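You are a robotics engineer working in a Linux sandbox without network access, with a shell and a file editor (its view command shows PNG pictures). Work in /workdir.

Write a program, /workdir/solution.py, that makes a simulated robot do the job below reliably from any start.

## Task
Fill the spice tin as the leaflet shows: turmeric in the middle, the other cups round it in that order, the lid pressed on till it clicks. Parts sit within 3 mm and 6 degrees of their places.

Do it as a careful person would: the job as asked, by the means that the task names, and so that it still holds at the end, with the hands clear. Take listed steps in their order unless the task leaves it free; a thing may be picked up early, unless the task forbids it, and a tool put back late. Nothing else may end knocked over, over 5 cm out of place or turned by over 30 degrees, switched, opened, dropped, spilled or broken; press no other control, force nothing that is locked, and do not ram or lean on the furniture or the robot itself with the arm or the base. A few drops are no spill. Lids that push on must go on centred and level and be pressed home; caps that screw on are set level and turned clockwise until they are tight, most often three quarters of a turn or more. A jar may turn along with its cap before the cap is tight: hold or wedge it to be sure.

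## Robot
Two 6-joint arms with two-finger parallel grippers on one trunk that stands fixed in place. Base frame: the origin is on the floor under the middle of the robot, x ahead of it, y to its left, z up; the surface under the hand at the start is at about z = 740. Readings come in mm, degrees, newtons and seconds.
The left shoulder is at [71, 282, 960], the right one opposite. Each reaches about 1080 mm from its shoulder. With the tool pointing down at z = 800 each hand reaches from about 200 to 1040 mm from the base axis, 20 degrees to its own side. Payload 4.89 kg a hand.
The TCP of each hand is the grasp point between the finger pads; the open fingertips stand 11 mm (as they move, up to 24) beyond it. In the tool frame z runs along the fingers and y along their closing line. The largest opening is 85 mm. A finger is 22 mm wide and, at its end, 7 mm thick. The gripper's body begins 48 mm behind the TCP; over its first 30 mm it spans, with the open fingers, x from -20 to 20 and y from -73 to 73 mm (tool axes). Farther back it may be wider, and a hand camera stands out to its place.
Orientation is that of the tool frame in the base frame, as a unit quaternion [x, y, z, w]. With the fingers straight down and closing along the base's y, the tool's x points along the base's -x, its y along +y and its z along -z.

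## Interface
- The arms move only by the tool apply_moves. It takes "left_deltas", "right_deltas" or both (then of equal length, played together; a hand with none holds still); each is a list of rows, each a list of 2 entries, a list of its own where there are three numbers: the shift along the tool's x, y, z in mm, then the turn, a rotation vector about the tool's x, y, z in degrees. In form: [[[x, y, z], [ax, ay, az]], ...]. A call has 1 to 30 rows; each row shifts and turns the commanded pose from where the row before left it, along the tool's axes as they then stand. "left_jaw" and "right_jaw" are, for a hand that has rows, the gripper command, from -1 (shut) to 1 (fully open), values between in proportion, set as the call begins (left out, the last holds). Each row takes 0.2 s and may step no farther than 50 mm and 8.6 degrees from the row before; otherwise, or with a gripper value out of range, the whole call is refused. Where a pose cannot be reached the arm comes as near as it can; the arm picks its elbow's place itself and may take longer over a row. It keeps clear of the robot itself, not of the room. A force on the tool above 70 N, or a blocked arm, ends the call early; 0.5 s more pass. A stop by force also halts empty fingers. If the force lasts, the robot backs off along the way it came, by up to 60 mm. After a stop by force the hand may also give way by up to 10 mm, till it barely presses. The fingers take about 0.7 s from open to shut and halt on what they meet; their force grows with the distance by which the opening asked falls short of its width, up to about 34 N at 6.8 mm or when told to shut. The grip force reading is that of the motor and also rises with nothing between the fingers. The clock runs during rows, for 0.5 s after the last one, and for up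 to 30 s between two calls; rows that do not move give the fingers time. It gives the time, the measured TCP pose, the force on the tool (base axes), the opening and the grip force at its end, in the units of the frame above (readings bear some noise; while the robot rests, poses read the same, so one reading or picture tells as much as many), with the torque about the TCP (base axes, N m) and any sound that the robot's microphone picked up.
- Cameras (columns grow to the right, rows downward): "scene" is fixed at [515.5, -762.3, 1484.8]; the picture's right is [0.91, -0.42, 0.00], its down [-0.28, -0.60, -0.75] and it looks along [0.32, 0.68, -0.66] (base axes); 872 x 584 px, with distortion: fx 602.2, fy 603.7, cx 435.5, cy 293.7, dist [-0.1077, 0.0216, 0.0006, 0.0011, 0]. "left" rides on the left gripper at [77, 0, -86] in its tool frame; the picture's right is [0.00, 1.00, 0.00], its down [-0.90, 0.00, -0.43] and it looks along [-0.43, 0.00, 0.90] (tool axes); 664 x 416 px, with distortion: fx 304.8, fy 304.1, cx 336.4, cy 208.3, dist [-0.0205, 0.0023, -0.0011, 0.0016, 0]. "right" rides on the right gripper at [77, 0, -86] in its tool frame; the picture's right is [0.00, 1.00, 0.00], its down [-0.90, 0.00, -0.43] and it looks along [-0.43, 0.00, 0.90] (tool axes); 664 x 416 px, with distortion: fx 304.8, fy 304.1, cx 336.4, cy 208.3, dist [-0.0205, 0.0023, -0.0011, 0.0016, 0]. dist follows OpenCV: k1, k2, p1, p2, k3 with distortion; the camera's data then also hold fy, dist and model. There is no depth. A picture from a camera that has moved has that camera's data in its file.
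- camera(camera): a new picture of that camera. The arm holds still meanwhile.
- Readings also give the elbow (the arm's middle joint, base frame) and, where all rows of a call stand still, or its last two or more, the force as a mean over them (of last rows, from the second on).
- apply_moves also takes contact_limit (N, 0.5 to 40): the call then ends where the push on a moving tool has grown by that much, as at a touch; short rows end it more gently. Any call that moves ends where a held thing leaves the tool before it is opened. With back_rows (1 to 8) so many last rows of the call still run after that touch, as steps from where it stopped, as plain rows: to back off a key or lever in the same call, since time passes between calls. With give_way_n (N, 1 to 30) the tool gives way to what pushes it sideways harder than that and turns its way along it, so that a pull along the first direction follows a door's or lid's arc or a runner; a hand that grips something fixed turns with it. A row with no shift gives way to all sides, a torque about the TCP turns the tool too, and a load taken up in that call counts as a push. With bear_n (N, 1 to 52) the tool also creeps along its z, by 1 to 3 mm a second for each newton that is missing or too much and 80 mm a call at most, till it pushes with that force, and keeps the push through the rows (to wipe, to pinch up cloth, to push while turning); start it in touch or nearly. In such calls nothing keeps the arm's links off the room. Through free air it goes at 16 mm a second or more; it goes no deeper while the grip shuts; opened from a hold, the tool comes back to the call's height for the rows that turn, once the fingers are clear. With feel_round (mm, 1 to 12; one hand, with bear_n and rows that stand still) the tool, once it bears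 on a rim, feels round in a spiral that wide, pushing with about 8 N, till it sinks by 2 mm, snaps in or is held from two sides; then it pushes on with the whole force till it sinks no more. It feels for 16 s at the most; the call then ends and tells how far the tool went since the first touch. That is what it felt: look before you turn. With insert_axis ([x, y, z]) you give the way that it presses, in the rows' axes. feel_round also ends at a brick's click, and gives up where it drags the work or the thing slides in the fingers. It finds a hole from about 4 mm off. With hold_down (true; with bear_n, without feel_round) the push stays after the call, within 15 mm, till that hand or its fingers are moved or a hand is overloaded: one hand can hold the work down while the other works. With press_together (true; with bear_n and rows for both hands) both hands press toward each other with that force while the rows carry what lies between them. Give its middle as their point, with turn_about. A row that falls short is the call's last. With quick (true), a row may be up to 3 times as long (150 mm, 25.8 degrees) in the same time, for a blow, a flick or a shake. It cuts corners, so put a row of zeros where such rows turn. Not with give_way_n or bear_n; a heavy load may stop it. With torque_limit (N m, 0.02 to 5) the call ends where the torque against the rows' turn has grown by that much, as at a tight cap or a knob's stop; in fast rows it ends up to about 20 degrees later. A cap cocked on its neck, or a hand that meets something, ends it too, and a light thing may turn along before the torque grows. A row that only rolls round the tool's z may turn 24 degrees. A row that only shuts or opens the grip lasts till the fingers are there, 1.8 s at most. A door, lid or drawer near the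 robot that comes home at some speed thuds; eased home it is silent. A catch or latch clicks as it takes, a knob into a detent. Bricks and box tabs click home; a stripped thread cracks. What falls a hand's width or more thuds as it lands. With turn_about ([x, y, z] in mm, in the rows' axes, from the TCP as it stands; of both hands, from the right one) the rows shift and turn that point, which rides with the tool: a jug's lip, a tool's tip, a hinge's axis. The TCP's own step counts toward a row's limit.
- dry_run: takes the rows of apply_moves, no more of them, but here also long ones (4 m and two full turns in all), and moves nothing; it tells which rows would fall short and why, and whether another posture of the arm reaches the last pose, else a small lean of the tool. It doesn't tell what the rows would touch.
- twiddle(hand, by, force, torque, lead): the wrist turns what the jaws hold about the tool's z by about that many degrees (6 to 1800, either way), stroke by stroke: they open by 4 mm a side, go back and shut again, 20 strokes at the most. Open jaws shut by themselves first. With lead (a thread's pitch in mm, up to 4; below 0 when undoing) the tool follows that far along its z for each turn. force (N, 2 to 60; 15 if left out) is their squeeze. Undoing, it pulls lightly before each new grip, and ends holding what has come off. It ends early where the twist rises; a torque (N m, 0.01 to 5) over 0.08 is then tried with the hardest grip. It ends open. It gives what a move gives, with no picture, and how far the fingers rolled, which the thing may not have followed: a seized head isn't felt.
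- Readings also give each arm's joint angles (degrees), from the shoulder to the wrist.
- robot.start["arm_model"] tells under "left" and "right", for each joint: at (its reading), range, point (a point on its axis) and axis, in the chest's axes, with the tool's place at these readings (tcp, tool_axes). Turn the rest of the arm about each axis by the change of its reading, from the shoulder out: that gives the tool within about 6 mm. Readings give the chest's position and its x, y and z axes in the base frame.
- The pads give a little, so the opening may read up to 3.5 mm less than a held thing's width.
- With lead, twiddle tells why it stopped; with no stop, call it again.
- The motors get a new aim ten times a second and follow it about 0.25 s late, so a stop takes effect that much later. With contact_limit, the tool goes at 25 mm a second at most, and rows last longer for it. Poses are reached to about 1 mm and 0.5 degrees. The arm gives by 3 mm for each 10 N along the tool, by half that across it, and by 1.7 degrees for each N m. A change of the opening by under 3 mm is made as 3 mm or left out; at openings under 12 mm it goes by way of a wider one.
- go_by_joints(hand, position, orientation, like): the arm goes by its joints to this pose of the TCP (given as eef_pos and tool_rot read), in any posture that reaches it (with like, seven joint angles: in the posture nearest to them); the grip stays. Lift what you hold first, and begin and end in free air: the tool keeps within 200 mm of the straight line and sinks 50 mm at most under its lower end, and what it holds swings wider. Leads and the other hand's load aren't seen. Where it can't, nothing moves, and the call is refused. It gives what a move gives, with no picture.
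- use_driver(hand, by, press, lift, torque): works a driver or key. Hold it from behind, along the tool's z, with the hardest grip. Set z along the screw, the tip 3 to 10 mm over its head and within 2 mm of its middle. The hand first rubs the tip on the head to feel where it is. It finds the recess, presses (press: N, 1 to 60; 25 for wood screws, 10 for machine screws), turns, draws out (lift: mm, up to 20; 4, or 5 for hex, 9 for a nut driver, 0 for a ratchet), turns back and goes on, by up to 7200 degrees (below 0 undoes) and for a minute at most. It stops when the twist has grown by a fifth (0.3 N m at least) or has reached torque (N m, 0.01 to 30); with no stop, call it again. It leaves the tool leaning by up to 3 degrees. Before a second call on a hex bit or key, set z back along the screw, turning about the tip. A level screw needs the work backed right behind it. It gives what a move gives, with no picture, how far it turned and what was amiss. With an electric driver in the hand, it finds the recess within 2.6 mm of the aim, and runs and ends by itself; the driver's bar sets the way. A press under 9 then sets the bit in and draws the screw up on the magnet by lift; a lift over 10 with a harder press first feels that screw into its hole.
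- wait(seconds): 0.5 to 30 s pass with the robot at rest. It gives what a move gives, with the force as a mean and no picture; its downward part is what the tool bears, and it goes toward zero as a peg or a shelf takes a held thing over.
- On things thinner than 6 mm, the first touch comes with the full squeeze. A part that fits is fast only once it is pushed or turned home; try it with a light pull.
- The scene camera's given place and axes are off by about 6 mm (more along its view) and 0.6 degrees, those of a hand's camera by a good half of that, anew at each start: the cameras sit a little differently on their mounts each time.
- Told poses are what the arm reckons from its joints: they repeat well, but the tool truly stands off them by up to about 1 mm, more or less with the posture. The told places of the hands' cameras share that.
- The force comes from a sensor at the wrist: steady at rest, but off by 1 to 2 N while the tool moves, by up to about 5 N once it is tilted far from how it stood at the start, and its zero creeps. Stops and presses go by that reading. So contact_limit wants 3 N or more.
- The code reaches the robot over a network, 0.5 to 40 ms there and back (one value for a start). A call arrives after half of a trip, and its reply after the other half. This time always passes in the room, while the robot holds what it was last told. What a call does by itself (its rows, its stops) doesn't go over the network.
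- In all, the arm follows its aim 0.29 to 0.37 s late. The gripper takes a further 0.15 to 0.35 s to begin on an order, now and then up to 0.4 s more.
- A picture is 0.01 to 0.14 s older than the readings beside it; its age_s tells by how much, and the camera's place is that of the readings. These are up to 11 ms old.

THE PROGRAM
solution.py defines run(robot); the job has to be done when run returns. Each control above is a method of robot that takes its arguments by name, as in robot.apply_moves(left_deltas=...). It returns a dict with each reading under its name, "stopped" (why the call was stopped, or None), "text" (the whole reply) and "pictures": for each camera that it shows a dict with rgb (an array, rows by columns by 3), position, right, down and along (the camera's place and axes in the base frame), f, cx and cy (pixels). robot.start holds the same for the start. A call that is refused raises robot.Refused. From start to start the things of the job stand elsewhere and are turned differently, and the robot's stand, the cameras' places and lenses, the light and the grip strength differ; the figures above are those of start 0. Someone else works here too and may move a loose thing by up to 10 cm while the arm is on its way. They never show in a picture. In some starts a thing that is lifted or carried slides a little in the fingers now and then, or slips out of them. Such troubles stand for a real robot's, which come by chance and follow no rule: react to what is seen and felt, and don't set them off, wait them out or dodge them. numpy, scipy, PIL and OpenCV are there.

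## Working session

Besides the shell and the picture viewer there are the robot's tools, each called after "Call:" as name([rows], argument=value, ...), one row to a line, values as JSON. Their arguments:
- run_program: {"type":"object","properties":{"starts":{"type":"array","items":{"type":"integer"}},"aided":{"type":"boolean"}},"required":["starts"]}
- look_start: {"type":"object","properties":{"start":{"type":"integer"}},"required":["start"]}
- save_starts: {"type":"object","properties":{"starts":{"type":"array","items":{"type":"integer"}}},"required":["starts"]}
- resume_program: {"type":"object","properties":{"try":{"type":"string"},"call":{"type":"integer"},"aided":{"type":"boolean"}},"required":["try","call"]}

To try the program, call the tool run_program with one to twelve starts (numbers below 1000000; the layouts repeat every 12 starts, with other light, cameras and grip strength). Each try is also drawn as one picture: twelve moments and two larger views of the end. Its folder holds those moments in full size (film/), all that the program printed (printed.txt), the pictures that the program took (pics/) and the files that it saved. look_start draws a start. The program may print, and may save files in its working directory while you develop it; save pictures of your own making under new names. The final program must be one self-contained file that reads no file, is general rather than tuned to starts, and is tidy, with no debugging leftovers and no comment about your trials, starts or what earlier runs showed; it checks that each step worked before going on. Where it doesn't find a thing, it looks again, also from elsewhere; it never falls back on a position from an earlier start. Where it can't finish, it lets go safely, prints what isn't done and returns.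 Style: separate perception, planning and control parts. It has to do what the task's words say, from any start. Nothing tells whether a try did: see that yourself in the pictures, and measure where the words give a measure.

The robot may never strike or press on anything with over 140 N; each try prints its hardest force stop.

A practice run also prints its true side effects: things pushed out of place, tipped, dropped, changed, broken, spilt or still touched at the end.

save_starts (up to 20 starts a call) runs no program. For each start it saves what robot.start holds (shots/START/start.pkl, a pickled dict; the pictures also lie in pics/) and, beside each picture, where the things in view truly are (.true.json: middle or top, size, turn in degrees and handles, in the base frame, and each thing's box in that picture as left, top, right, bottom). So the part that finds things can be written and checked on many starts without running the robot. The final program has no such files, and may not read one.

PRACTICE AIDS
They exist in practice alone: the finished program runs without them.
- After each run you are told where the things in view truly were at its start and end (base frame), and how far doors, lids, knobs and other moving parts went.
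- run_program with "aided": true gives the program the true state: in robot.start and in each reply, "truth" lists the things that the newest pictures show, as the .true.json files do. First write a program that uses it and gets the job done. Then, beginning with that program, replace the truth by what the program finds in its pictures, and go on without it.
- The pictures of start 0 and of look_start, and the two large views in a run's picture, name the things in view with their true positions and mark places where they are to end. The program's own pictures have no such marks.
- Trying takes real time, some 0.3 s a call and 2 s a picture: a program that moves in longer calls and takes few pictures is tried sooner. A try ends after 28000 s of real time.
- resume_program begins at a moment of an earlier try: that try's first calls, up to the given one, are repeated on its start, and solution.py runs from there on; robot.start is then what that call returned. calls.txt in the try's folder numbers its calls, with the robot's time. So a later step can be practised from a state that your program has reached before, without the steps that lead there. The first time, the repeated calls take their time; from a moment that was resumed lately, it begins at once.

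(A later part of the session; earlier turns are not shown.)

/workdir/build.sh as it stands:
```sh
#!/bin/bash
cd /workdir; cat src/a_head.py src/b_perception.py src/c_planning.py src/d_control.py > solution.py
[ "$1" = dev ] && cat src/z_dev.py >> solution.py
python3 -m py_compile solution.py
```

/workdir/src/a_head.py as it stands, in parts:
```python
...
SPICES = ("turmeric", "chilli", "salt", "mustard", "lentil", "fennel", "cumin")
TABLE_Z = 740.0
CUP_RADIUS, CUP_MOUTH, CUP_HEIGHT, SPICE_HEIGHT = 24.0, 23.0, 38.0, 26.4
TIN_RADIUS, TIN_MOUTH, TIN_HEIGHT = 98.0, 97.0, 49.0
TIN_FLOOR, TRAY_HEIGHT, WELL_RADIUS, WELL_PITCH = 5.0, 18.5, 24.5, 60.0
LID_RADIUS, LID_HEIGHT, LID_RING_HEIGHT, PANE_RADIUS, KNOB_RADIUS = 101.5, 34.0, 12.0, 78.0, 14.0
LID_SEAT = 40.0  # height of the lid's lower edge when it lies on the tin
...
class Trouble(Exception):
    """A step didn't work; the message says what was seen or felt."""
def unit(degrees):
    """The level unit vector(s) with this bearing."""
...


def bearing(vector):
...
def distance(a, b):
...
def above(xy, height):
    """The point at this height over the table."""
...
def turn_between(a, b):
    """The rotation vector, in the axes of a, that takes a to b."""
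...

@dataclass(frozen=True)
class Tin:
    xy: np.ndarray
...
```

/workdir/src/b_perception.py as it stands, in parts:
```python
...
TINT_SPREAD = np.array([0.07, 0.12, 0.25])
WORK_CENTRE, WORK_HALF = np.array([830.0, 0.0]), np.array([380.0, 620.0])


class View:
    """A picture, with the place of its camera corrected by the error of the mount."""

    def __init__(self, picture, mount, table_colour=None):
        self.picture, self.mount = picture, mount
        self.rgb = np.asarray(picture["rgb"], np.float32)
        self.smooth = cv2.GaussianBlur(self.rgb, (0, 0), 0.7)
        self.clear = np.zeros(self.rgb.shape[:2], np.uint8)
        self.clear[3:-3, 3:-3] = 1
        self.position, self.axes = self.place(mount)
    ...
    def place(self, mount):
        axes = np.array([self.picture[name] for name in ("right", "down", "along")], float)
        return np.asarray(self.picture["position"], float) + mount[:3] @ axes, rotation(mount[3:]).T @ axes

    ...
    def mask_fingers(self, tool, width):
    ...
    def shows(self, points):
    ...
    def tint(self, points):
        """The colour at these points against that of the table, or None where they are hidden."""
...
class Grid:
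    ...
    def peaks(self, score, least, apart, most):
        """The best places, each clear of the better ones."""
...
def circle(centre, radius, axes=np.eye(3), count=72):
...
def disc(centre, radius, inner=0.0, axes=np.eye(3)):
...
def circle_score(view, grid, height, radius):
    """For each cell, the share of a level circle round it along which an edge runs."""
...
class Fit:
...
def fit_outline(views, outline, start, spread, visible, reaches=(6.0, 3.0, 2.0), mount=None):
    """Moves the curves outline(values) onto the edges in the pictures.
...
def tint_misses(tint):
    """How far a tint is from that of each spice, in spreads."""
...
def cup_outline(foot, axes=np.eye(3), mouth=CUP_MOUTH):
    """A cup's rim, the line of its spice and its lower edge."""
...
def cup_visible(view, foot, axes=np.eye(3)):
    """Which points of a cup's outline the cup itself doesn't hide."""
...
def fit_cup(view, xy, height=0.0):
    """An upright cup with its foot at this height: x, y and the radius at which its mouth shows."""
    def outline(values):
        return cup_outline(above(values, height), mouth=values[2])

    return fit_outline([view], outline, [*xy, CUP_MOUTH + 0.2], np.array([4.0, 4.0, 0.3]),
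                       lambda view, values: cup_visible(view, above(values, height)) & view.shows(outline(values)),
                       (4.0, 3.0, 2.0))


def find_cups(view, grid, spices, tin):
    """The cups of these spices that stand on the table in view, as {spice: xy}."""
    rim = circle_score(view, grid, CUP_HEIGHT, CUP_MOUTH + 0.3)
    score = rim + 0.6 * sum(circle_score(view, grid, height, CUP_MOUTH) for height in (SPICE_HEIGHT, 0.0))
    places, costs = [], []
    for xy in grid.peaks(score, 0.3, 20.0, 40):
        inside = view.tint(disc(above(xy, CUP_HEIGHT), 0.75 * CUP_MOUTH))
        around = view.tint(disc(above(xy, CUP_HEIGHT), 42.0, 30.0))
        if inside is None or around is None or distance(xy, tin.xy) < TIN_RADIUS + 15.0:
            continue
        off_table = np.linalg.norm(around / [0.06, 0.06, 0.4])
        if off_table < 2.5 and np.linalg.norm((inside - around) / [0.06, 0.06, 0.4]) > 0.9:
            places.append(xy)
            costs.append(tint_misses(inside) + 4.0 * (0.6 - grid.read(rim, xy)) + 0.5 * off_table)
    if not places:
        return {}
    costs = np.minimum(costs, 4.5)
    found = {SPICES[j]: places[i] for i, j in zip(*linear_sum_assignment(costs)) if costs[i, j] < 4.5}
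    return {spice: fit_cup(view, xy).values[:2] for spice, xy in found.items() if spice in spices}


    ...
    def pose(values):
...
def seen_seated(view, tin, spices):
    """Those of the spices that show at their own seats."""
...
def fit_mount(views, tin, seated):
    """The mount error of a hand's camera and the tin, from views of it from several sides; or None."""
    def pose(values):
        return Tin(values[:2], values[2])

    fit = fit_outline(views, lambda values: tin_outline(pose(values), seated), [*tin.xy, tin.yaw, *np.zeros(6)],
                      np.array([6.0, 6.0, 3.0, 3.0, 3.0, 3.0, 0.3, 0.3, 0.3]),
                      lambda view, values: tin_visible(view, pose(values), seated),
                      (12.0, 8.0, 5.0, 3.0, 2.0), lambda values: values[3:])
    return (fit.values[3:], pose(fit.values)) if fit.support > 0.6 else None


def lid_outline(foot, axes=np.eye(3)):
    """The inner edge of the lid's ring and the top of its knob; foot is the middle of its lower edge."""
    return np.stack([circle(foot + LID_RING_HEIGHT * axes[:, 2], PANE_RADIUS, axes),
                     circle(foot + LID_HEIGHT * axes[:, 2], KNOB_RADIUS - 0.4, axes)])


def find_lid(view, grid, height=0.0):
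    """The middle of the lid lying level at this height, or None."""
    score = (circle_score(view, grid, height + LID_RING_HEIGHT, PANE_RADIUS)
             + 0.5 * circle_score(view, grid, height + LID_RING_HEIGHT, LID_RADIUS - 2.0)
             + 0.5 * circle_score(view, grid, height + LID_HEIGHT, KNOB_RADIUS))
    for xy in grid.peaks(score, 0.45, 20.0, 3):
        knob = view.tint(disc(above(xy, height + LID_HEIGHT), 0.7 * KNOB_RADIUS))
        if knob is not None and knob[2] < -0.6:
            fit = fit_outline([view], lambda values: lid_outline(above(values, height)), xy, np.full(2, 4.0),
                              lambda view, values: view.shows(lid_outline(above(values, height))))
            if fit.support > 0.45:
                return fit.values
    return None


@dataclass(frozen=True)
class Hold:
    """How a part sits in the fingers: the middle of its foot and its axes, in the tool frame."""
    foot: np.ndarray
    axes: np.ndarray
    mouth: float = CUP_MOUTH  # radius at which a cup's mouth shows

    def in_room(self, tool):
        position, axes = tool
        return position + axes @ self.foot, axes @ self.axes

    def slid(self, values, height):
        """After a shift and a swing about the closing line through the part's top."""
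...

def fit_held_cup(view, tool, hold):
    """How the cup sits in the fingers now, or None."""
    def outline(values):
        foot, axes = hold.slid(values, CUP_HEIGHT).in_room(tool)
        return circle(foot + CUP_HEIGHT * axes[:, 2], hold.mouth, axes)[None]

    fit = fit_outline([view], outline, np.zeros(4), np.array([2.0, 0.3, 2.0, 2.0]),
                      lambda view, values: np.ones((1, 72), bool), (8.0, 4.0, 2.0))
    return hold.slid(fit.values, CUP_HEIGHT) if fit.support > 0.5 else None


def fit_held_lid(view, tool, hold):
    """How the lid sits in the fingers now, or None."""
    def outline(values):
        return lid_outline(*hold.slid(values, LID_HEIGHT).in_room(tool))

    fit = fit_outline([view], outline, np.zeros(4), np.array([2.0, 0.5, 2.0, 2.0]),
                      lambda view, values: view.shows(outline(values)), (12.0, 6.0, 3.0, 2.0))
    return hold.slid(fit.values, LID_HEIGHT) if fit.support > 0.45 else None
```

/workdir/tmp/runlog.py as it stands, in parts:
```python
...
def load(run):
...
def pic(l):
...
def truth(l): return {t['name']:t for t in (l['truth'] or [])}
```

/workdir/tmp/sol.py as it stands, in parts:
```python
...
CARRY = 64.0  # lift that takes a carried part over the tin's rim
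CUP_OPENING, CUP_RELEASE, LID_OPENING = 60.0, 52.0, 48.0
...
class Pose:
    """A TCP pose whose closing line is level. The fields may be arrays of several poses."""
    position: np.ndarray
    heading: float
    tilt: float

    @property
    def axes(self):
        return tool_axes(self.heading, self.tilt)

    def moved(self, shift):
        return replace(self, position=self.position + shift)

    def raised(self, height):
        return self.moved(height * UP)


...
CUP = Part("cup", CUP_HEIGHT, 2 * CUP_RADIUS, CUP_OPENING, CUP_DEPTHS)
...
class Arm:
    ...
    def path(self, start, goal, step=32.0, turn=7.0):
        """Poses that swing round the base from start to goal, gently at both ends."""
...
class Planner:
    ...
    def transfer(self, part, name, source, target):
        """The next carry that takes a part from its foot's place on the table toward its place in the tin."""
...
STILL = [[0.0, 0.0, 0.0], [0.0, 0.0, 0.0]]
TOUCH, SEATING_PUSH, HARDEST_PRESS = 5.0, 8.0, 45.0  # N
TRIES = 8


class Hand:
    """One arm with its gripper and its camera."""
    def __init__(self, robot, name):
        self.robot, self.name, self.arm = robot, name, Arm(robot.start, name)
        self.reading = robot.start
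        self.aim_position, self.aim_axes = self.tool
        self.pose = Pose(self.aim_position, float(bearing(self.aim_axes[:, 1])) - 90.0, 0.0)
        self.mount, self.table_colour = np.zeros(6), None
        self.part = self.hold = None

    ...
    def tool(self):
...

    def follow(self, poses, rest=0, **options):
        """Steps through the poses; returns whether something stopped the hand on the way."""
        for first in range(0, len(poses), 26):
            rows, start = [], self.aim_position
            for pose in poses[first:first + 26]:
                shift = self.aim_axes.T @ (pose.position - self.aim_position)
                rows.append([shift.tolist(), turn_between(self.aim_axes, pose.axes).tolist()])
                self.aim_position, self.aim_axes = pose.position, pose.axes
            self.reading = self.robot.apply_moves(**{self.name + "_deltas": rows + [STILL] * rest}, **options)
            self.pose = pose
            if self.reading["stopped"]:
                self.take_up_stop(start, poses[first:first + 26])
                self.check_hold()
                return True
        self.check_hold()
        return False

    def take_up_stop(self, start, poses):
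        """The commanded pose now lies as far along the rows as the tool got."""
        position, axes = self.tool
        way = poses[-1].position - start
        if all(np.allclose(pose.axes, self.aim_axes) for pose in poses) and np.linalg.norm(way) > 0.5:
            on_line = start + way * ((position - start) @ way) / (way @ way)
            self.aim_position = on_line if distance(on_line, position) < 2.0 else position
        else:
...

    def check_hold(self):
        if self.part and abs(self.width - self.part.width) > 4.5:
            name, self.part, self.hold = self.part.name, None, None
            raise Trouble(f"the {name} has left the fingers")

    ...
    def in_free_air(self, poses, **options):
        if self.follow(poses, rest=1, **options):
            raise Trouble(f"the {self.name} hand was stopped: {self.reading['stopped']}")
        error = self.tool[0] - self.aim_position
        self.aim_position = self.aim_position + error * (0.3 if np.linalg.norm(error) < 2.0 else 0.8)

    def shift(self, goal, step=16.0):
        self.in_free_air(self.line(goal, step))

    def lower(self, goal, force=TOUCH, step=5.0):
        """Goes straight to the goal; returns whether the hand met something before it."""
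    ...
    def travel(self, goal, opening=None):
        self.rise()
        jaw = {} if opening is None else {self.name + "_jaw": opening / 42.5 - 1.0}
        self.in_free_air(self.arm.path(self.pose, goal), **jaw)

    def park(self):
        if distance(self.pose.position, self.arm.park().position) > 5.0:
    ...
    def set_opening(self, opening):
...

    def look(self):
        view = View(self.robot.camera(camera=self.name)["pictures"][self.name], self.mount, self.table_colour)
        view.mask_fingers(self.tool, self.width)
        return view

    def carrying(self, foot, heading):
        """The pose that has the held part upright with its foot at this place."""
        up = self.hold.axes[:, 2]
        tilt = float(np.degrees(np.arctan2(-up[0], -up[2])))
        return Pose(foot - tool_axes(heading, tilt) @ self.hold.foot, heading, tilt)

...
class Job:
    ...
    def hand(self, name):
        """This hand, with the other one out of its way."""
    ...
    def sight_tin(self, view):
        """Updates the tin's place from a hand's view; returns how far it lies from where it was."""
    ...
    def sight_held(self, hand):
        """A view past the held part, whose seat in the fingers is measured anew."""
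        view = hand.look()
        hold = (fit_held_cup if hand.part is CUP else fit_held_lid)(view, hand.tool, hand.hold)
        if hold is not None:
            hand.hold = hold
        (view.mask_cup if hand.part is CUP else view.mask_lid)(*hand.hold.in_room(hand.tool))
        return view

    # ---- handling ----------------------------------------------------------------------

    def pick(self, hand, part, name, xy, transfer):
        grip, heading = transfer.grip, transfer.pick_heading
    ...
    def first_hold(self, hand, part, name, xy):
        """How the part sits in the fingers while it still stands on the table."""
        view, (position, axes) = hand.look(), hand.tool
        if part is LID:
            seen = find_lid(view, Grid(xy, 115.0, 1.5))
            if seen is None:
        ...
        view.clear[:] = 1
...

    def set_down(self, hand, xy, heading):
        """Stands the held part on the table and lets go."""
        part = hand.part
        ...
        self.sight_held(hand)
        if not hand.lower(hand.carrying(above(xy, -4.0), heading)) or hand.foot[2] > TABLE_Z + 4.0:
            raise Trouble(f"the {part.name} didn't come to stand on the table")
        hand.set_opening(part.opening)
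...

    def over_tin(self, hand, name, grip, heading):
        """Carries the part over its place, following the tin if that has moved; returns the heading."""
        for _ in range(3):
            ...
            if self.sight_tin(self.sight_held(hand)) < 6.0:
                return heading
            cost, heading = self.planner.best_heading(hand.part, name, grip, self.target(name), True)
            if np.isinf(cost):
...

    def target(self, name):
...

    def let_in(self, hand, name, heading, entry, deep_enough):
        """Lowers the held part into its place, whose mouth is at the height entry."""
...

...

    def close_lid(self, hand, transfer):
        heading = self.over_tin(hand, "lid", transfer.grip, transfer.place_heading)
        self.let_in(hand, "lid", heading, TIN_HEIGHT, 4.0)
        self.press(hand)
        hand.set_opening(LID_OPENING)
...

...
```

View /workdir/tmp/a.png

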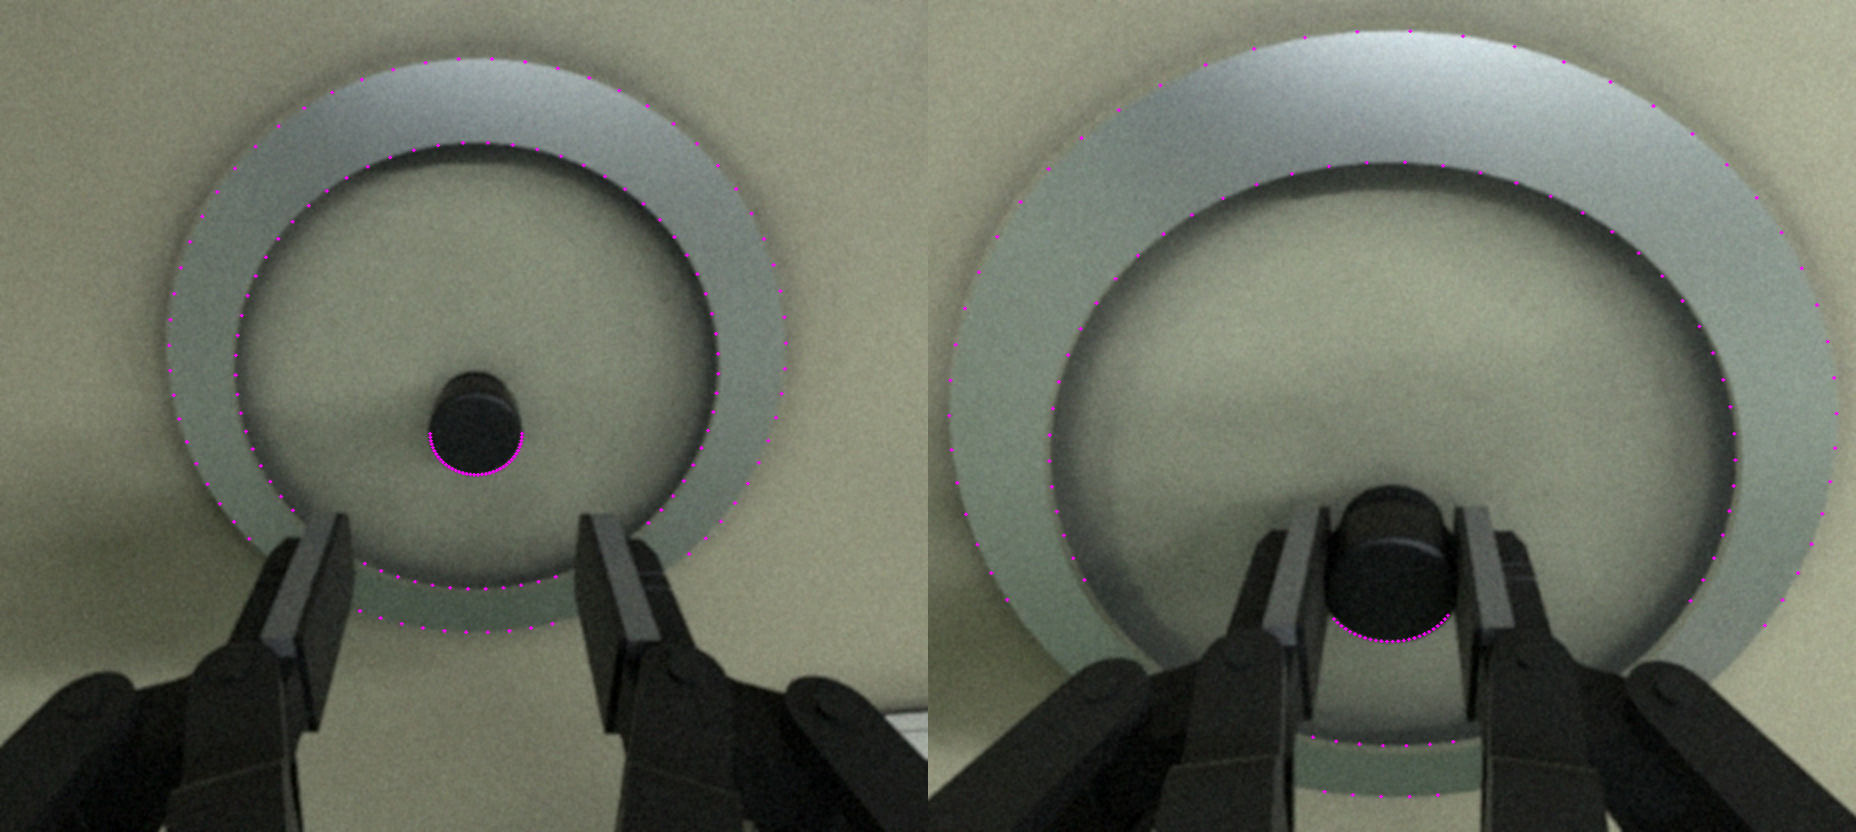

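```bash
cd /workdir
python3 - <<'E'
p='src/a_head.py'; s=open(p).read()
s=s.replace("LID_RADIUS, LID_HEIGHT, LID_RING_HEIGHT, PANE_RADIUS, KNOB_RADIUS = 101.5, 34.0, 12.0, 78.0, 14.0",
"LID_RADIUS, LID_HEIGHT, LID_RING_HEIGHT, PANE_RADIUS, KNOB_RADIUS = 101.5, 34.0, 13.0, 78.0, 14.0")
open(p,'w').write(s)

p='src/b_perception.py'; s=open(p).read()
s=s.replace('''class View:
''','''def camera_axes(picture):
    return np.array([picture[name] for name in ("right", "down", "along")], float)


class View:
''').replace('''        axes = np.array([self.picture[name] for name in ("right", "down", "along")], float)
''','''        axes = camera_axes(self.picture)
''')
s=s.replace('''    return fit_outline([view], outline, [*xy, CUP_MOUTH + 0.2], np.array([4.0, 4.0, 0.3]),
                       lambda view, values: cup_visible(view, above(values, height)) & view.shows(outline(values)),
                       (4.0, 3.0, 2.0))
''','''    def visible(view, values):
        seen = cup_visible(view, above(values, height)) & view.shows(outline(values))
        seen[2] &= height != TIN_FLOOR
        return seen

    return fit_outline([view], outline, [*xy, CUP_MOUTH + 0.2], np.array([4.0, 4.0, 0.3]), visible, (4.0, 3.0, 2.0))
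''')
old=s[s.index("    rim = circle_score(view, grid, CUP_HEIGHT, CUP_MOUTH + 0.3)"):s.index("    if not places:")]
s=s.replace(old,'''    score = sum(weight * circle_score(view, grid, height, CUP_MOUTH + 0.2)
                for height, weight in ((CUP_HEIGHT, 1.0), (SPICE_HEIGHT, 0.6), (0.0, 0.6)))
    places, costs = [], []
    for xy in grid.peaks(score, 0.7, 30.0, 40):
        inside = view.tint(disc(above(xy, CUP_HEIGHT), 0.75 * CUP_MOUTH))
        around = view.tint(disc(above(xy, CUP_HEIGHT), 42.0, 30.0))
        if inside is None or around is None or distance(xy, tin.xy) < TIN_RADIUS + 15.0:
            continue
        off_table = np.linalg.norm(around / [0.06, 0.06, 0.4])
        if off_table < 2.5 and np.linalg.norm((inside - around) / [0.06, 0.06, 0.4]) > 0.9:
            places.append(xy)
            costs.append(tint_misses(inside) + 4.0 * (1.2 - grid.read(score, xy)) + off_table)
''')
s=s.replace('''    costs = np.minimum(costs, 4.5)
    found = {SPICES[j]: places[i] for i, j in zip(*linear_sum_assignment(costs)) if costs[i, j] < 4.5}
''','''    costs = np.minimum(costs, 3.5)
    found = {SPICES[j]: places[i] for i, j in zip(*linear_sum_assignment(costs)) if costs[i, j] < 3.5}
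''')
s=s.replace("np.array([6.0, 6.0, 3.0, 3.0, 3.0, 3.0, 0.3, 0.3, 0.3])","np.array([6.0, 6.0, 3.0, 1.5, 1.5, 1.5, 0.1, 0.1, 0.1])")
old=s[s.index("def lid_outline("):s.index("@dataclass(frozen=True)\nclass Hold")]
s=s.replace(old,'''def lid_outline(foot, axes=np.eye(3)):
    """Both edges of the lid's ring and the top of its knob; foot is the middle of its lower edge."""
    return np.stack([circle(foot + height * axes[:, 2], radius, axes) for height, radius in LID_EDGES])


def lid_visible(view, foot, axes=np.eye(3)):
    """Which points of the lid's outline show; the black knob's near edge doesn't."""
    points = lid_outline(foot, axes)
    seen = view.shows(points)
    seen[2] &= (points[2] - points[2].mean(axis=0)) @ (view.position - points[2].mean(axis=0)) < 0
    return seen


def fit_lid(view, xy, height=0.0):
    return fit_outline([view], lambda values: lid_outline(above(values, height)), xy, np.full(2, 4.0),
                       lambda view, values: lid_visible(view, above(values, height)), (8.0, 4.0, 2.0))


def find_lid(view, grid, height=0.0):
    """The middle of the lid lying level at this height, or None."""
    score = sum(weight * circle_score(view, grid, height + rise, radius)
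                for (rise, radius), weight in zip(LID_EDGES, (1.0, 0.5, 0.5)))
    for xy in grid.peaks(score, 0.45, 20.0, 3):
        knob = view.tint(disc(above(xy, height + LID_HEIGHT), 0.7 * KNOB_RADIUS))
        if knob is not None and knob[2] < -0.6:
            fit = fit_lid(view, xy, height)
            if fit.support > 0.5:
                return fit.values
    return None


''')
s=s.replace("WORK_CENTRE, WORK_HALF =","LID_EDGES = ((10.5, 77.8), (13.0, 97.5), (33.4, 13.5))  # heights and radii\nWORK_CENTRE, WORK_HALF =")
old=s[s.index("def fit_held_cup("):]
s=s.replace(old,'''def fit_held_cup(view, tool, hold):
    """How the cup sits in the fingers now, or None."""
    def place(values):
        return hold.slid(values, CUP_HEIGHT).in_room(tool)

    fit = fit_outline([view], lambda values: cup_outline(*place(values), hold.mouth), np.zeros(4),
                      np.array([1.5, 0.3, 1.5, 1.5]), lambda view, values: cup_visible(view, *place(values)),
                      (6.0, 3.0, 2.0))
    return hold.slid(fit.values, CUP_HEIGHT) if fit.support > 0.5 else None


def fit_held_lid(view, tool, hold):
    """How the lid sits in the fingers now, or None."""
    def place(values):
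        return hold.slid(values, LID_HEIGHT).in_room(tool)

    fit = fit_outline([view], lambda values: lid_outline(*place(values)), np.zeros(4), np.array([2.0, 0.5, 2.0, 2.0]),
                      lambda view, values: lid_visible(view, *place(values)), (12.0, 6.0, 3.0, 2.0))
    return hold.slid(fit.values, LID_HEIGHT) if fit.support > 0.5 else None
''')
open(p,'w').write(s)

p='src/d_control.py'; s=open(p).read()
old=s[s.index("        self.reading = robot.start\n"):s.index("    @property\n    def width")]
s=s.replace(old,'''        self.read(robot.start)
        position, axes = self.aim = self.tool
        self.pose = Pose.nearest(position, axes)
        picture = robot.start["pictures"][name]
        self.eye = (picture["position"] - position) @ axes, camera_axes(picture) @ axes
        self.mount, self.table_colour = np.zeros(6), None
        self.part = self.hold = None

    def read(self, reading):
        self.reading = reading
        self.tool = (np.array(reading[self.name + "_eef_pos"], float),
                     Rotation.from_quat(reading[self.name + "_tool_rot"]).as_matrix())

''')
old=s[s.index("    def follow("):s.index("    def check_hold(")]
s=s.replace(old,'''    def follow(self, poses, rest=0, **options):
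        """Steps through the poses; returns whether something stopped the hand on the way."""
        for first in range(0, len(poses), 26):
            rows, start = [], self.aim
            for self.pose in poses[first:first + 26]:
                position, axes = self.aim
                self.aim = self.pose.position, self.pose.axes
                rows.append([((self.aim[0] - position) @ axes).tolist(), turn_between(axes, self.aim[1]).tolist()])
            self.read(self.robot.apply_moves(**{self.name + "_deltas": rows + [STILL] * rest}, **options))
            if self.reading["stopped"]:
                self.take_up_stop(start)
                break
        self.check_hold()
        return bool(self.reading["stopped"])

    def take_up_stop(self, start):
        """The commanded pose now lies as far along the rows as the tool got."""
        way = self.aim[0] - start[0]
        on_line = start[0] + way * ((self.tool[0] - start[0]) @ way) / max(way @ way, 1e-6)
        straight = np.linalg.norm(turn_between(start[1], self.aim[1])) < 0.5 and distance(on_line, self.tool[0]) < 2.0
        self.aim = (on_line, self.aim[1]) if straight else self.tool
        self.pose = Pose.nearest(*self.aim)

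''')
old=s[s.index("        error = self.tool[0] - self.aim_position\n"):s.index("    def shift(")]
s=s.replace(old,"\n")
s=s.replace('''        self.in_free_air(self.arm.path(self.pose, goal), **jaw)
''','''        self.in_free_air(self.arm.path(self.pose, goal), **jaw)
        self.aim = self.tool
''')
old=s[s.index("    def look(self):"):s.index("    def carrying(")]
s=s.replace(old,'''    def look(self):
        """A view from the hand. Its camera's place also gives the tool's, without the readings' noise."""
        picture = self.robot.camera(camera=self.name)["pictures"][self.name]
        axes = camera_axes(picture).T @ self.eye[1]
        self.tool = picture["position"] - axes @ self.eye[0], axes
        view = View(picture, self.mount, self.table_colour)
        view.mask_fingers(self.tool, self.width)
        return view

''')
s=s.replace('''    @property
    def foot(self):''','''    def aligned(self, foot):
        """The same at the present heading, allowing for how far the part stands off its commanded place."""
        error = self.foot - self.hold.in_room(self.aim)[0]
        return self.carrying(foot - error, self.pose.heading)

    @property
    def foot(self):''')
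old=s[s.index("        view, (position, axes) = hand.look(), hand.tool"):s.index("    def set_down(")]
s=s.replace(old,'''        view = hand.look()
        position, axes = hand.tool
        if part is CUP:
            view.clear[:] = 1
        fit = (fit_cup if part is CUP else fit_lid)(view, xy)
        if fit.support < 0.5:
            raise Trouble(f"what the fingers hold doesn't look like the {name}")
        return Hold((above(fit.values, 0.0) - position) @ axes, axes.T, *fit.values[2:])

''')
s=s.replace('''        if not hand.lower(hand.carrying(above(xy, -4.0), heading)) or hand.foot[2] > TABLE_Z + 4.0:
''','''        hand.lower(hand.carrying(above(xy, -OVERTRAVEL), heading))
        if hand.foot[2] > TABLE_Z + 4.0:
''')
old=s[s.index("    def let_in("):s.index("    def close_lid(")]
s=s.replace(old,'''    def let_in(self, hand, name, entry, play):
        """Lowers the held part into its place, whose mouth is at the height entry."""
        heading, hover = hand.pose.heading, entry + 4.0
        hand.shift(hand.aligned(above(self.target(name), CARRY - 4.0)))
        if hand.lower(hand.pose.raised(hover - CARRY + 4.0)):
            raise Trouble(f"the {name} met something over its place")
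        for reach, turn in SEARCH:
            if self.sight_tin(self.sight_held(hand)) > 6.0:
                raise Trouble(f"the tin has moved under the {name}")
            goal = self.target(name)
            hand.shift(hand.aligned(above(goal[:2] + reach * unit(heading + turn), hover)))
            hand.lower(hand.pose.raised(goal[2] - OVERTRAVEL - hand.foot[2]), SEATING_PUSH, 2.0)
            if hand.foot[2] < goal[2] + play:
                return
            hand.shift(hand.pose.raised(TABLE_Z + hover - hand.foot[2]), 5.0)
        raise Trouble(f"the {name} doesn't go into its place")

    def seat_cup(self, hand, spice, transfer):
        self.over_tin(hand, spice, transfer.grip, transfer.place_heading)
        self.let_in(hand, spice, TRAY_HEIGHT, 7.5)
        hand.set_opening(CUP_RELEASE)
        hand.shift(hand.pose.raised(22.0), 6.0)
        hand.rise()
        self.world.cups.pop(spice, None)
        self.world.seated.append(spice)
        view = hand.look()
        self.sight_tin(view)
        if not seen_seated(view, self.world.tin, [spice]):
            self.world.seated.remove(spice)
            raise Trouble(f"the {spice} doesn't show in its seat")

''')
s=s.replace('''        heading = self.over_tin(hand, "lid", transfer.grip, transfer.place_heading)
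        self.let_in(hand, "lid", heading, TIN_HEIGHT, 4.0)
''','''        self.over_tin(hand, "lid", transfer.grip, transfer.place_heading)
        self.let_in(hand, "lid", TIN_HEIGHT, 3.5)
''')
s=s.replace("following the tin if that has moved; returns the heading.","following the tin if that has moved.").replace("                return heading\n","                return\n")
s=s.replace("TRIES = 8\n",'''OVERTRAVEL = 8.0  # the arm gives by about this much before a push is felt
# Where a part that doesn't go in is tried: how far from its place as seen, and in which direction.
SEARCH = [(0.0, 0)] * 2 + [(1.3, turn) for turn in (0, 180, 90, 270)] + [(2.6, turn) for turn in range(0, 360, 60)]
TRIES = 8
''')
open(p,'w').write(s)

p='src/c_planning.py'; s=open(p).read()
s=s.replace('''    @property
    def axes(self):
        return tool_axes''','''    @classmethod
    def nearest(cls, position, axes):
        heading = float(bearing(axes[:, 1])) - 90.0
        return cls(position, heading, float(np.degrees(np.arctan2(axes[:2, 2] @ unit(heading), -axes[2, 2]))))

    @property
    def axes(self):
        return tool_axes''')
open(p,'w').write(s)
E
./build.sh && cp solution.py tmp/sol.py && python3 tmp/t2.py && cat > tmp/h3.py <<'E'
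# replay held fits
import sys; sys.path.insert(0,'/workdir/tmp')
from runlog import *
import sol as S
np.set_printoptions(precision=2,suppress=True,linewidth=200)
L=load(sys.argv[1]); eye={}
fo=S.fit_outline; last=[None]
def f2(*a,**k): last[0]=fo(*a,**k); return last[0]
S.fit_outline=f2
k=0
for i,l in enumerate(L):
    if l['tool'] is None: continue
    c=l['cam']; C=S.camera_axes(l['pic'])
    if c not in eye: eye[c]=((l['pic']['position']-l['tool'][0])@l['tool'][1],C@l['tool'][1])
    ax=C.T@eye[c][1]; tool=(l['pic']['position']-ax@eye[c][0],ax)
    if l['who'][-2]=='first_hold':
        v=S.View(pic(l),l['mount'],l['table']); tip=tool[0]+ax[:,2]*14
        t=min([t for t in l['truth'] if t['name']!='spice tin'],key=lambda t:np.hypot(*(np.array(t['centre'][:2])-tip[:2])))
        cup='cup' in t['name']
        if not cup: v.mask_fingers(tool,l['width'])
        f=(S.fit_cup if cup else S.fit_lid)(v,np.array(t['centre'][:2],float))
        hold=S.Hold((S.above(f.values,0)-tool[0])@ax,ax.T,*f.values[2:]); h0=hold; k=0
        print(i,t['name'],f.values,round(f.support,2))
    elif l['who'][-2]=='sight_held' and k<3:
        v=S.View(pic(l),l['mount'],l['table']); v.mask_fingers(tool,l['width']); k+=1
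        h=(S.fit_held_cup if cup else S.fit_held_lid)(v,tool,h0)
        print('   ',i,last[0].values,round(last[0].support,2),'foot',h and h.foot-h0.foot)
E
python3 tmp/h3.py 006
```

```text
0 [5.2 9.7] -0.3 lid 8.0 [5.9, 5.9, 5.0, 7.7, 3.7, 4.3, 6.0] 0.6
1 [-10.5  -5.8] 0.4 lid 3.8 [4.2, 2.6, 3.7, 4.3, 3.0, 5.1, 2.5] 0.6
2 [ 15.  -12.7] 0.3 lid 2.3 [1.5, 3.6, 2.5, 2.2, 1.5, 2.3, 2.1] 0.6
3 [4.1 5.1] -0.5 lid 4.4 [3.1, 1.2, 3.9, 3.0, 1.4, 1.7, 1.2] 0.6
4 [14.2 -3.8] 0.7 lid 0.7 [0.6, 1.9, 0.7, 1.6, 0.4, 1.9, 1.9] 0.6
5 [-3.1 -0.1] 0.3 lid 4.0 [6.3, 1.9, 3.3, 1.9, 3.8, 2.3, 5.4] 0.6
6 [ 5.3 -3.7] 0.1 lid 2.3 [2.6, 0.7, 3.1, 1.5, 2.1, 4.4, 3.2] 0.6
7 [ 0.5 -8.5] -0.1 lid 1.7 [0.7, 1.4, 0.6, 0.6, 0.4, 1.0, 0.9] 0.6
8 [8.4 5.5] -0.0 lid 1.1 [0.2, 1.1, 1.1, 0.3, 1.4, 2.3, 0.5] 0.5
9 [-11.2   7.4] 0.1 lid 5.2 [3.9, 4.1, 2.9, 1.8, 2.9, 3.2, 2.4] 0.6
10 [1.  3.4] -0.5 lid 4.1 [2.1, 3.0, 12.7, 2.7, 2.4, 2.1, 1.4] 0.7
11 [ 3.2 -5.9] -0.4 lid 1.6 [3.4, 4.1, 6.2, 5.0, 4.6, 3.0, 3.1] 0.5
12 [-1.   3.5] 0.1 lid 1.5 [0.3, 0.3, 1.1, 0.6, 0.7, 0.3, 1.5] 0.5
13 [5.8 9.6] 0.6 lid 1.8 [3.1, 2.0, 3.4, 4.0, 2.4, 4.5, 1.9] 0.5
14 [2.2 1.3] -0.5 lid 3.3 [1.6, 4.7, 4.4, 2.1, 2.9, 3.0, 3.0] 0.5
15 [ 4.3 14.3] -0.6 lid 5.3 [4.1, 1.6, 5.4, 4.0, 1.5, 2.4, 1.7] 0.5
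16 [-5.8 -8. ] 0.1 lid 2.9 [2.8, 3.6, 2.2, 2.6, 3.1, 3.1, 3.7] 0.5
17 [-11.7   5. ] -0.6 lid 2.0 [2.0, 1.3, 2.4, 1.3, 3.0, 1.8, 3.9] 0.5
18 [11.4  2.4] 0.3 lid 1.4 [1.4, 0.7, 1.3, 0.8, 1.3, 2.1, 2.5] 0.5
19 [-0.1 -2. ] 0.0 lid 1.1 [1.1, 2.0, 1.4, 0.3, 1.1, 1.4, 0.3] 0.5
10 turmeric cup [690.45 249.75  23.45] 0.9
    11 [-0.83 -0.01  0.56  0.44] 0.98 foot [-0.54 -0.01  0.56]
    12 [-0.06  0.02  0.34 -0.61] 0.94 foot [-0.47  0.02  0.34]
    13 [-0.1   0.01  0.41 -0.63] 0.94 foot [-0.51  0.01  0.41]
29 turmeric cup [688.4  253.31  23.44] 0.87
    30 [-1.   -0.1   0.64  0.44] 0.96 foot [-0.71 -0.1   0.64]
    31 [-0.28 -0.03  0.51 -0.62] 0.98 foot [-0.69 -0.03  0.51]
    32 [-0.18 -0.07  0.35 -0.38] 0.92 foot [-0.43 -0.07  0.35]
36 chilli cup [1008.56  -79.72   23.24] 0.86
39 chilli cup [977.29 -53.94  22.91] 0.72
    40 [-0.6   0.09  0.76 -0.17] 0.82 foot [-0.7   0.09  0.8 ]
    41 [-0.56  0.09  0.75 -0.18] 0.78 foot [-0.67  0.09  0.8 ]
    42 [ 0.69  0.05 -0.46  0.75] 0.66 foot [ 1.15  0.05 -0.65]
46 salt cup [791.5  311.63  23.36] 0.95
49 salt cup [790.75 305.19  23.42] 0.91
52 salt cup [790.84 304.69  23.58] 0.88
    53 [ 0.17  0.14  0.72 -0.88] 0.77 foot [-0.41  0.14  0.8 ]
    54 [ 0.18  0.09 -0.2   0.05] 0.84 foot [ 0.21  0.09 -0.21]
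    55 [ 1.33  0.08 -1.28 -6.55] 0.81 foot [-3.    0.08 -0.93]
68 mustard cup [952.87 306.36  23.04] 0.67
    69 [-0.22  0.03  0.74 -0.3 ] 0.85 foot [-0.42  0.03  0.74]
    70 [-0.16  0.01  0.74 -0.13] 0.79 foot [-0.24  0.01  0.74]
    71 [-0.14 -0.02  0.68 -0.18] 0.81 foot [-0.25 -0.02  0.68]
87 mustard cup [954.11 310.52  23.04] 0.64
    88 [-0.26 -0.04  0.34 -0.25] 0.83 foot [-0.42 -0.04  0.34]
    89 [-0.18 -0.01  0.81  0.21] 0.79 foot [-0.04 -0.01  0.81]
    90 [-0.25 -0.01  0.89  0.16] 0.78 foot [-0.14 -0.01  0.89]
106 mustard cup [954.18 315.36  23.08] 0.68
109 mustard cup [943.54 274.93  23.07] 0.66
112 mustard cup [885.31 140.37  23.03] 0.75
    113 [-0.16 -0.01  0.19 -0.1 ] 0.87 foot [-0.23 -0.01  0.19]
    114 [-0.12 -0.01  0.18 -0.05] 0.83 foot [-0.15 -0.01  0.18]
    115 [-0.13 -0.04  0.22 -0.18] 0.79 foot [-0.25 -0.04  0.22]
129 lentil cup [949.8  116.03  23.08] 0.91
    130 [-0.03 -0.02 -0.25  0.49] 0.89 foot [ 0.29 -0.02 -0.16]
    131 [ 0.06 -0.01 -0.31  0.59] 0.94 foot [ 0.44 -0.01 -0.21]
135 fennel cup [848.29 397.21  23.25] 0.83
    136 [-0.62 -0.01  0.54  0.3 ] 0.98 foot [-0.42 -0.01  0.54]
    137 [-0.56 -0.01  0.5   0.21] 0.94 foot [-0.42 -0.01  0.5 ]
    138 [-0.53  0.02  0.49  0.2 ] 0.92 foot [-0.39  0.02  0.49]
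154 fennel cup [849.62 402.82  23.26] 0.85
    155 [-0.31 -0.02  1.52  0.34] 0.95 foot [-0.09 -0.02  1.52]
    156 [-0.35  0.    1.58  0.32] 0.99 foot [-0.14  0.    1.58]
    157 [-0.36 -0.03  1.61  0.28] 0.98 foot [-0.18 -0.03  1.61]
173 fennel cup [848.81 422.25  23.35] 0.92
    174 [-0.69 -0.08  0.66  0.36] 0.94 foot [-0.45 -0.08  0.67]
    175 [-0.64 -0.01  0.63  0.31] 0.93 foot [-0.44 -0.01  0.63]
179 cumin cup [773.64 155.65  23.1 ] 0.8
    180 [-0.14 -0.03  0.13 -0.05] 0.9 foot [-0.17 -0.03  0.13]
    181 [-0.13  0.    0.23 -0.16] 0.9 foot [-0.24  0.    0.23]
    182 [-0.15  0.05  0.25 -0.06] 0.87 foot [-0.19  0.05  0.25]
198 cumin cup [771.97 156.96  23.08] 0.84
201 cumin cup [774.31 161.19  23.06] 0.87
    202 [-0.21 -0.06  0.2  -0.01] 0.94 foot [-0.22 -0.06  0.2 ]
    203 [-0.15 -0.02  0.19 -0.05] 0.9 foot [-0.19 -0.02  0.19]
    204 [-0.05 -0.04  0.05  0.11] 0.83 foot [ 0.02 -0.04  0.05]
208 spice tin lid [ 906.6  -331.21] 0.93
    209 [ 0.07  0.02  0.18 -0.17] 0.9 foot [-0.03  0.02  0.18]
    210 [ 0.03 -0.03  0.16 -0.11] 0.91 foot [-0.04 -0.03  0.16]
    211 [-0.09 -0.03  0.12  0.57] 0.89 foot [ 0.24 -0.03  0.12]
```

```bash
cd /workdir && ls src src_v1 && sed -i 's/    if s.hold and force>TOUCH: print(f"   #{_ST\[.n.\]} lowered foot {s.foot} met {r}")/    if s.hold and force>TOUCH: print(f"   #{_ST['"'n'"']} lowered foot {s.foot} met {r} seats {_ST['"'job'"'].world.tin}")/' src/z_dev.py && grep -n "lowered" src/z_dev.py && ./build.sh dev && sed -n 1,125p src/d_control.py
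```

```text
src:
a_head.py
b_perception.py
c_planning.py
d_control.py
z_dev.py

src_v1:
a_head.py
b_perception.py
c_planning.py
d_control.py
z_dev.py
41:    if s.hold and force>TOUCH: print(f"   #{_ST['n']} lowered foot {s.foot} met {r} seats {_ST['job'].world.tin}")
# ======================================================================================
# Control
# ======================================================================================

STILL = [[0.0, 0.0, 0.0], [0.0, 0.0, 0.0]]
TOUCH, SEATING_PUSH, HARDEST_PRESS = 5.0, 8.0, 45.0  # N
OVERTRAVEL = 8.0  # the arm gives by about this much before a push is felt
# Where a part that doesn't go in is tried: how far from its place as seen, and in which direction.
SEARCH = [(0.0, 0)] * 2 + [(1.3, turn) for turn in (0, 180, 90, 270)] + [(2.6, turn) for turn in range(0, 360, 60)]
TRIES = 8


class Hand:
    """One arm with its gripper and its camera."""

    def __init__(self, robot, name):
        self.robot, self.name, self.arm = robot, name, Arm(robot.start, name)
        self.read(robot.start)
        position, axes = self.aim = self.tool
        self.pose = Pose.nearest(position, axes)
        picture = robot.start["pictures"][name]
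        self.eye = (picture["position"] - position) @ axes, camera_axes(picture) @ axes
        self.mount, self.table_colour = np.zeros(6), None
        self.part = self.hold = None

    def read(self, reading):
        self.reading = reading
        self.tool = (np.array(reading[self.name + "_eef_pos"], float),
                     Rotation.from_quat(reading[self.name + "_tool_rot"]).as_matrix())

    @property
    def width(self):
        return self.reading[self.name + "_grip_width"]

    @property
    def upward_force(self):
        return self.reading[self.name + "_wrist_force"][2]

    @property
    def heard_click(self):
        return any(word in str(self.reading.get("heard", "")) for word in ("snap", "click"))

    def follow(self, poses, rest=0, **options):
        """Steps through the poses; returns whether something stopped the hand on the way."""
        for first in range(0, len(poses), 26):
            rows, start = [], self.aim
            for self.pose in poses[first:first + 26]:
                position, axes = self.aim
                self.aim = self.pose.position, self.pose.axes
                rows.append([((self.aim[0] - position) @ axes).tolist(), turn_between(axes, self.aim[1]).tolist()])
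            self.read(self.robot.apply_moves(**{self.name + "_deltas": rows + [STILL] * rest}, **options))
            if self.reading["stopped"]:
                self.take_up_stop(start)
                break
        self.check_hold()
        return bool(self.reading["stopped"])

    def take_up_stop(self, start):
        """The commanded pose now lies as far along the rows as the tool got."""
        way = self.aim[0] - start[0]
        on_line = start[0] + way * ((self.tool[0] - start[0]) @ way) / max(way @ way, 1e-6)
        straight = np.linalg.norm(turn_between(start[1], self.aim[1])) < 0.5 and distance(on_line, self.tool[0]) < 2.0
        self.aim = (on_line, self.aim[1]) if straight else self.tool
        self.pose = Pose.nearest(*self.aim)

    def check_hold(self):
        if self.part and abs(self.width - self.part.width) > 4.5:
            name, self.part, self.hold = self.part.name, None, None
            raise Trouble(f"the {name} has left the fingers")

    def line(self, goal, step):
        start = self.pose
        change = goal.position - start.position, wrap(goal.heading - start.heading), goal.tilt - start.tilt
        rows = int(max(np.linalg.norm(change[0]) / step, np.hypot(*change[1:]) / 4.0)) + 1
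        return [Pose(start.position + share * change[0], start.heading + share * change[1],
                     start.tilt + share * change[2]) for share in np.arange(1, rows + 1) / rows]

    def in_free_air(self, poses, **options):
        if self.follow(poses, rest=1, **options):
            raise Trouble(f"the {self.name} hand was stopped: {self.reading['stopped']}")

    def shift(self, goal, step=16.0):
        self.in_free_air(self.line(goal, step))

    def lower(self, goal, force=TOUCH, step=5.0):
        """Goes straight to the goal; returns whether the hand met something before it."""
        return self.follow(self.line(goal, step), contact_limit=force)

    def rise(self, height=104.0):
        """Lifts the TCP straight up till it is at least this high over the table."""
        missing = TABLE_Z + height - self.pose.position[2]
        if missing > 1.0:
            self.shift(self.arm.within_reach(self.pose.raised(missing), 2.0))

    def travel(self, goal, opening=None):
        self.rise()
        jaw = {} if opening is None else {self.name + "_jaw": opening / 42.5 - 1.0}
        self.in_free_air(self.arm.path(self.pose, goal), **jaw)
        self.aim = self.tool

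    def park(self):
        if distance(self.pose.position, self.arm.park().position) > 5.0:
            self.travel(self.arm.park())

    def set_opening(self, opening):
        self.part = self.hold = None
        self.follow([self.pose], rest=3, **{self.name + "_jaw": opening / 42.5 - 1.0})

    def look(self):
        """A view from the hand. Its camera's place also gives the tool's, without the readings' noise."""
        picture = self.robot.camera(camera=self.name)["pictures"][self.name]
        axes = camera_axes(picture).T @ self.eye[1]
        self.tool = picture["position"] - axes @ self.eye[0], axes
        view = View(picture, self.mount, self.table_colour)
        view.mask_fingers(self.tool, self.width)
        return view

    def carrying(self, foot, heading):
        """The pose that has the held part upright with its foot at this place."""
        up = self.hold.axes[:, 2]
        tilt = float(np.degrees(np.arctan2(-up[0], -up[2])))
        return Pose(foot - tool_axes(heading, tilt) @ self.hold.foot, heading, tilt)

    def aligned(self, foot):
        """The same at the present heading, allowing for how far the part stands off its commanded place."""
```

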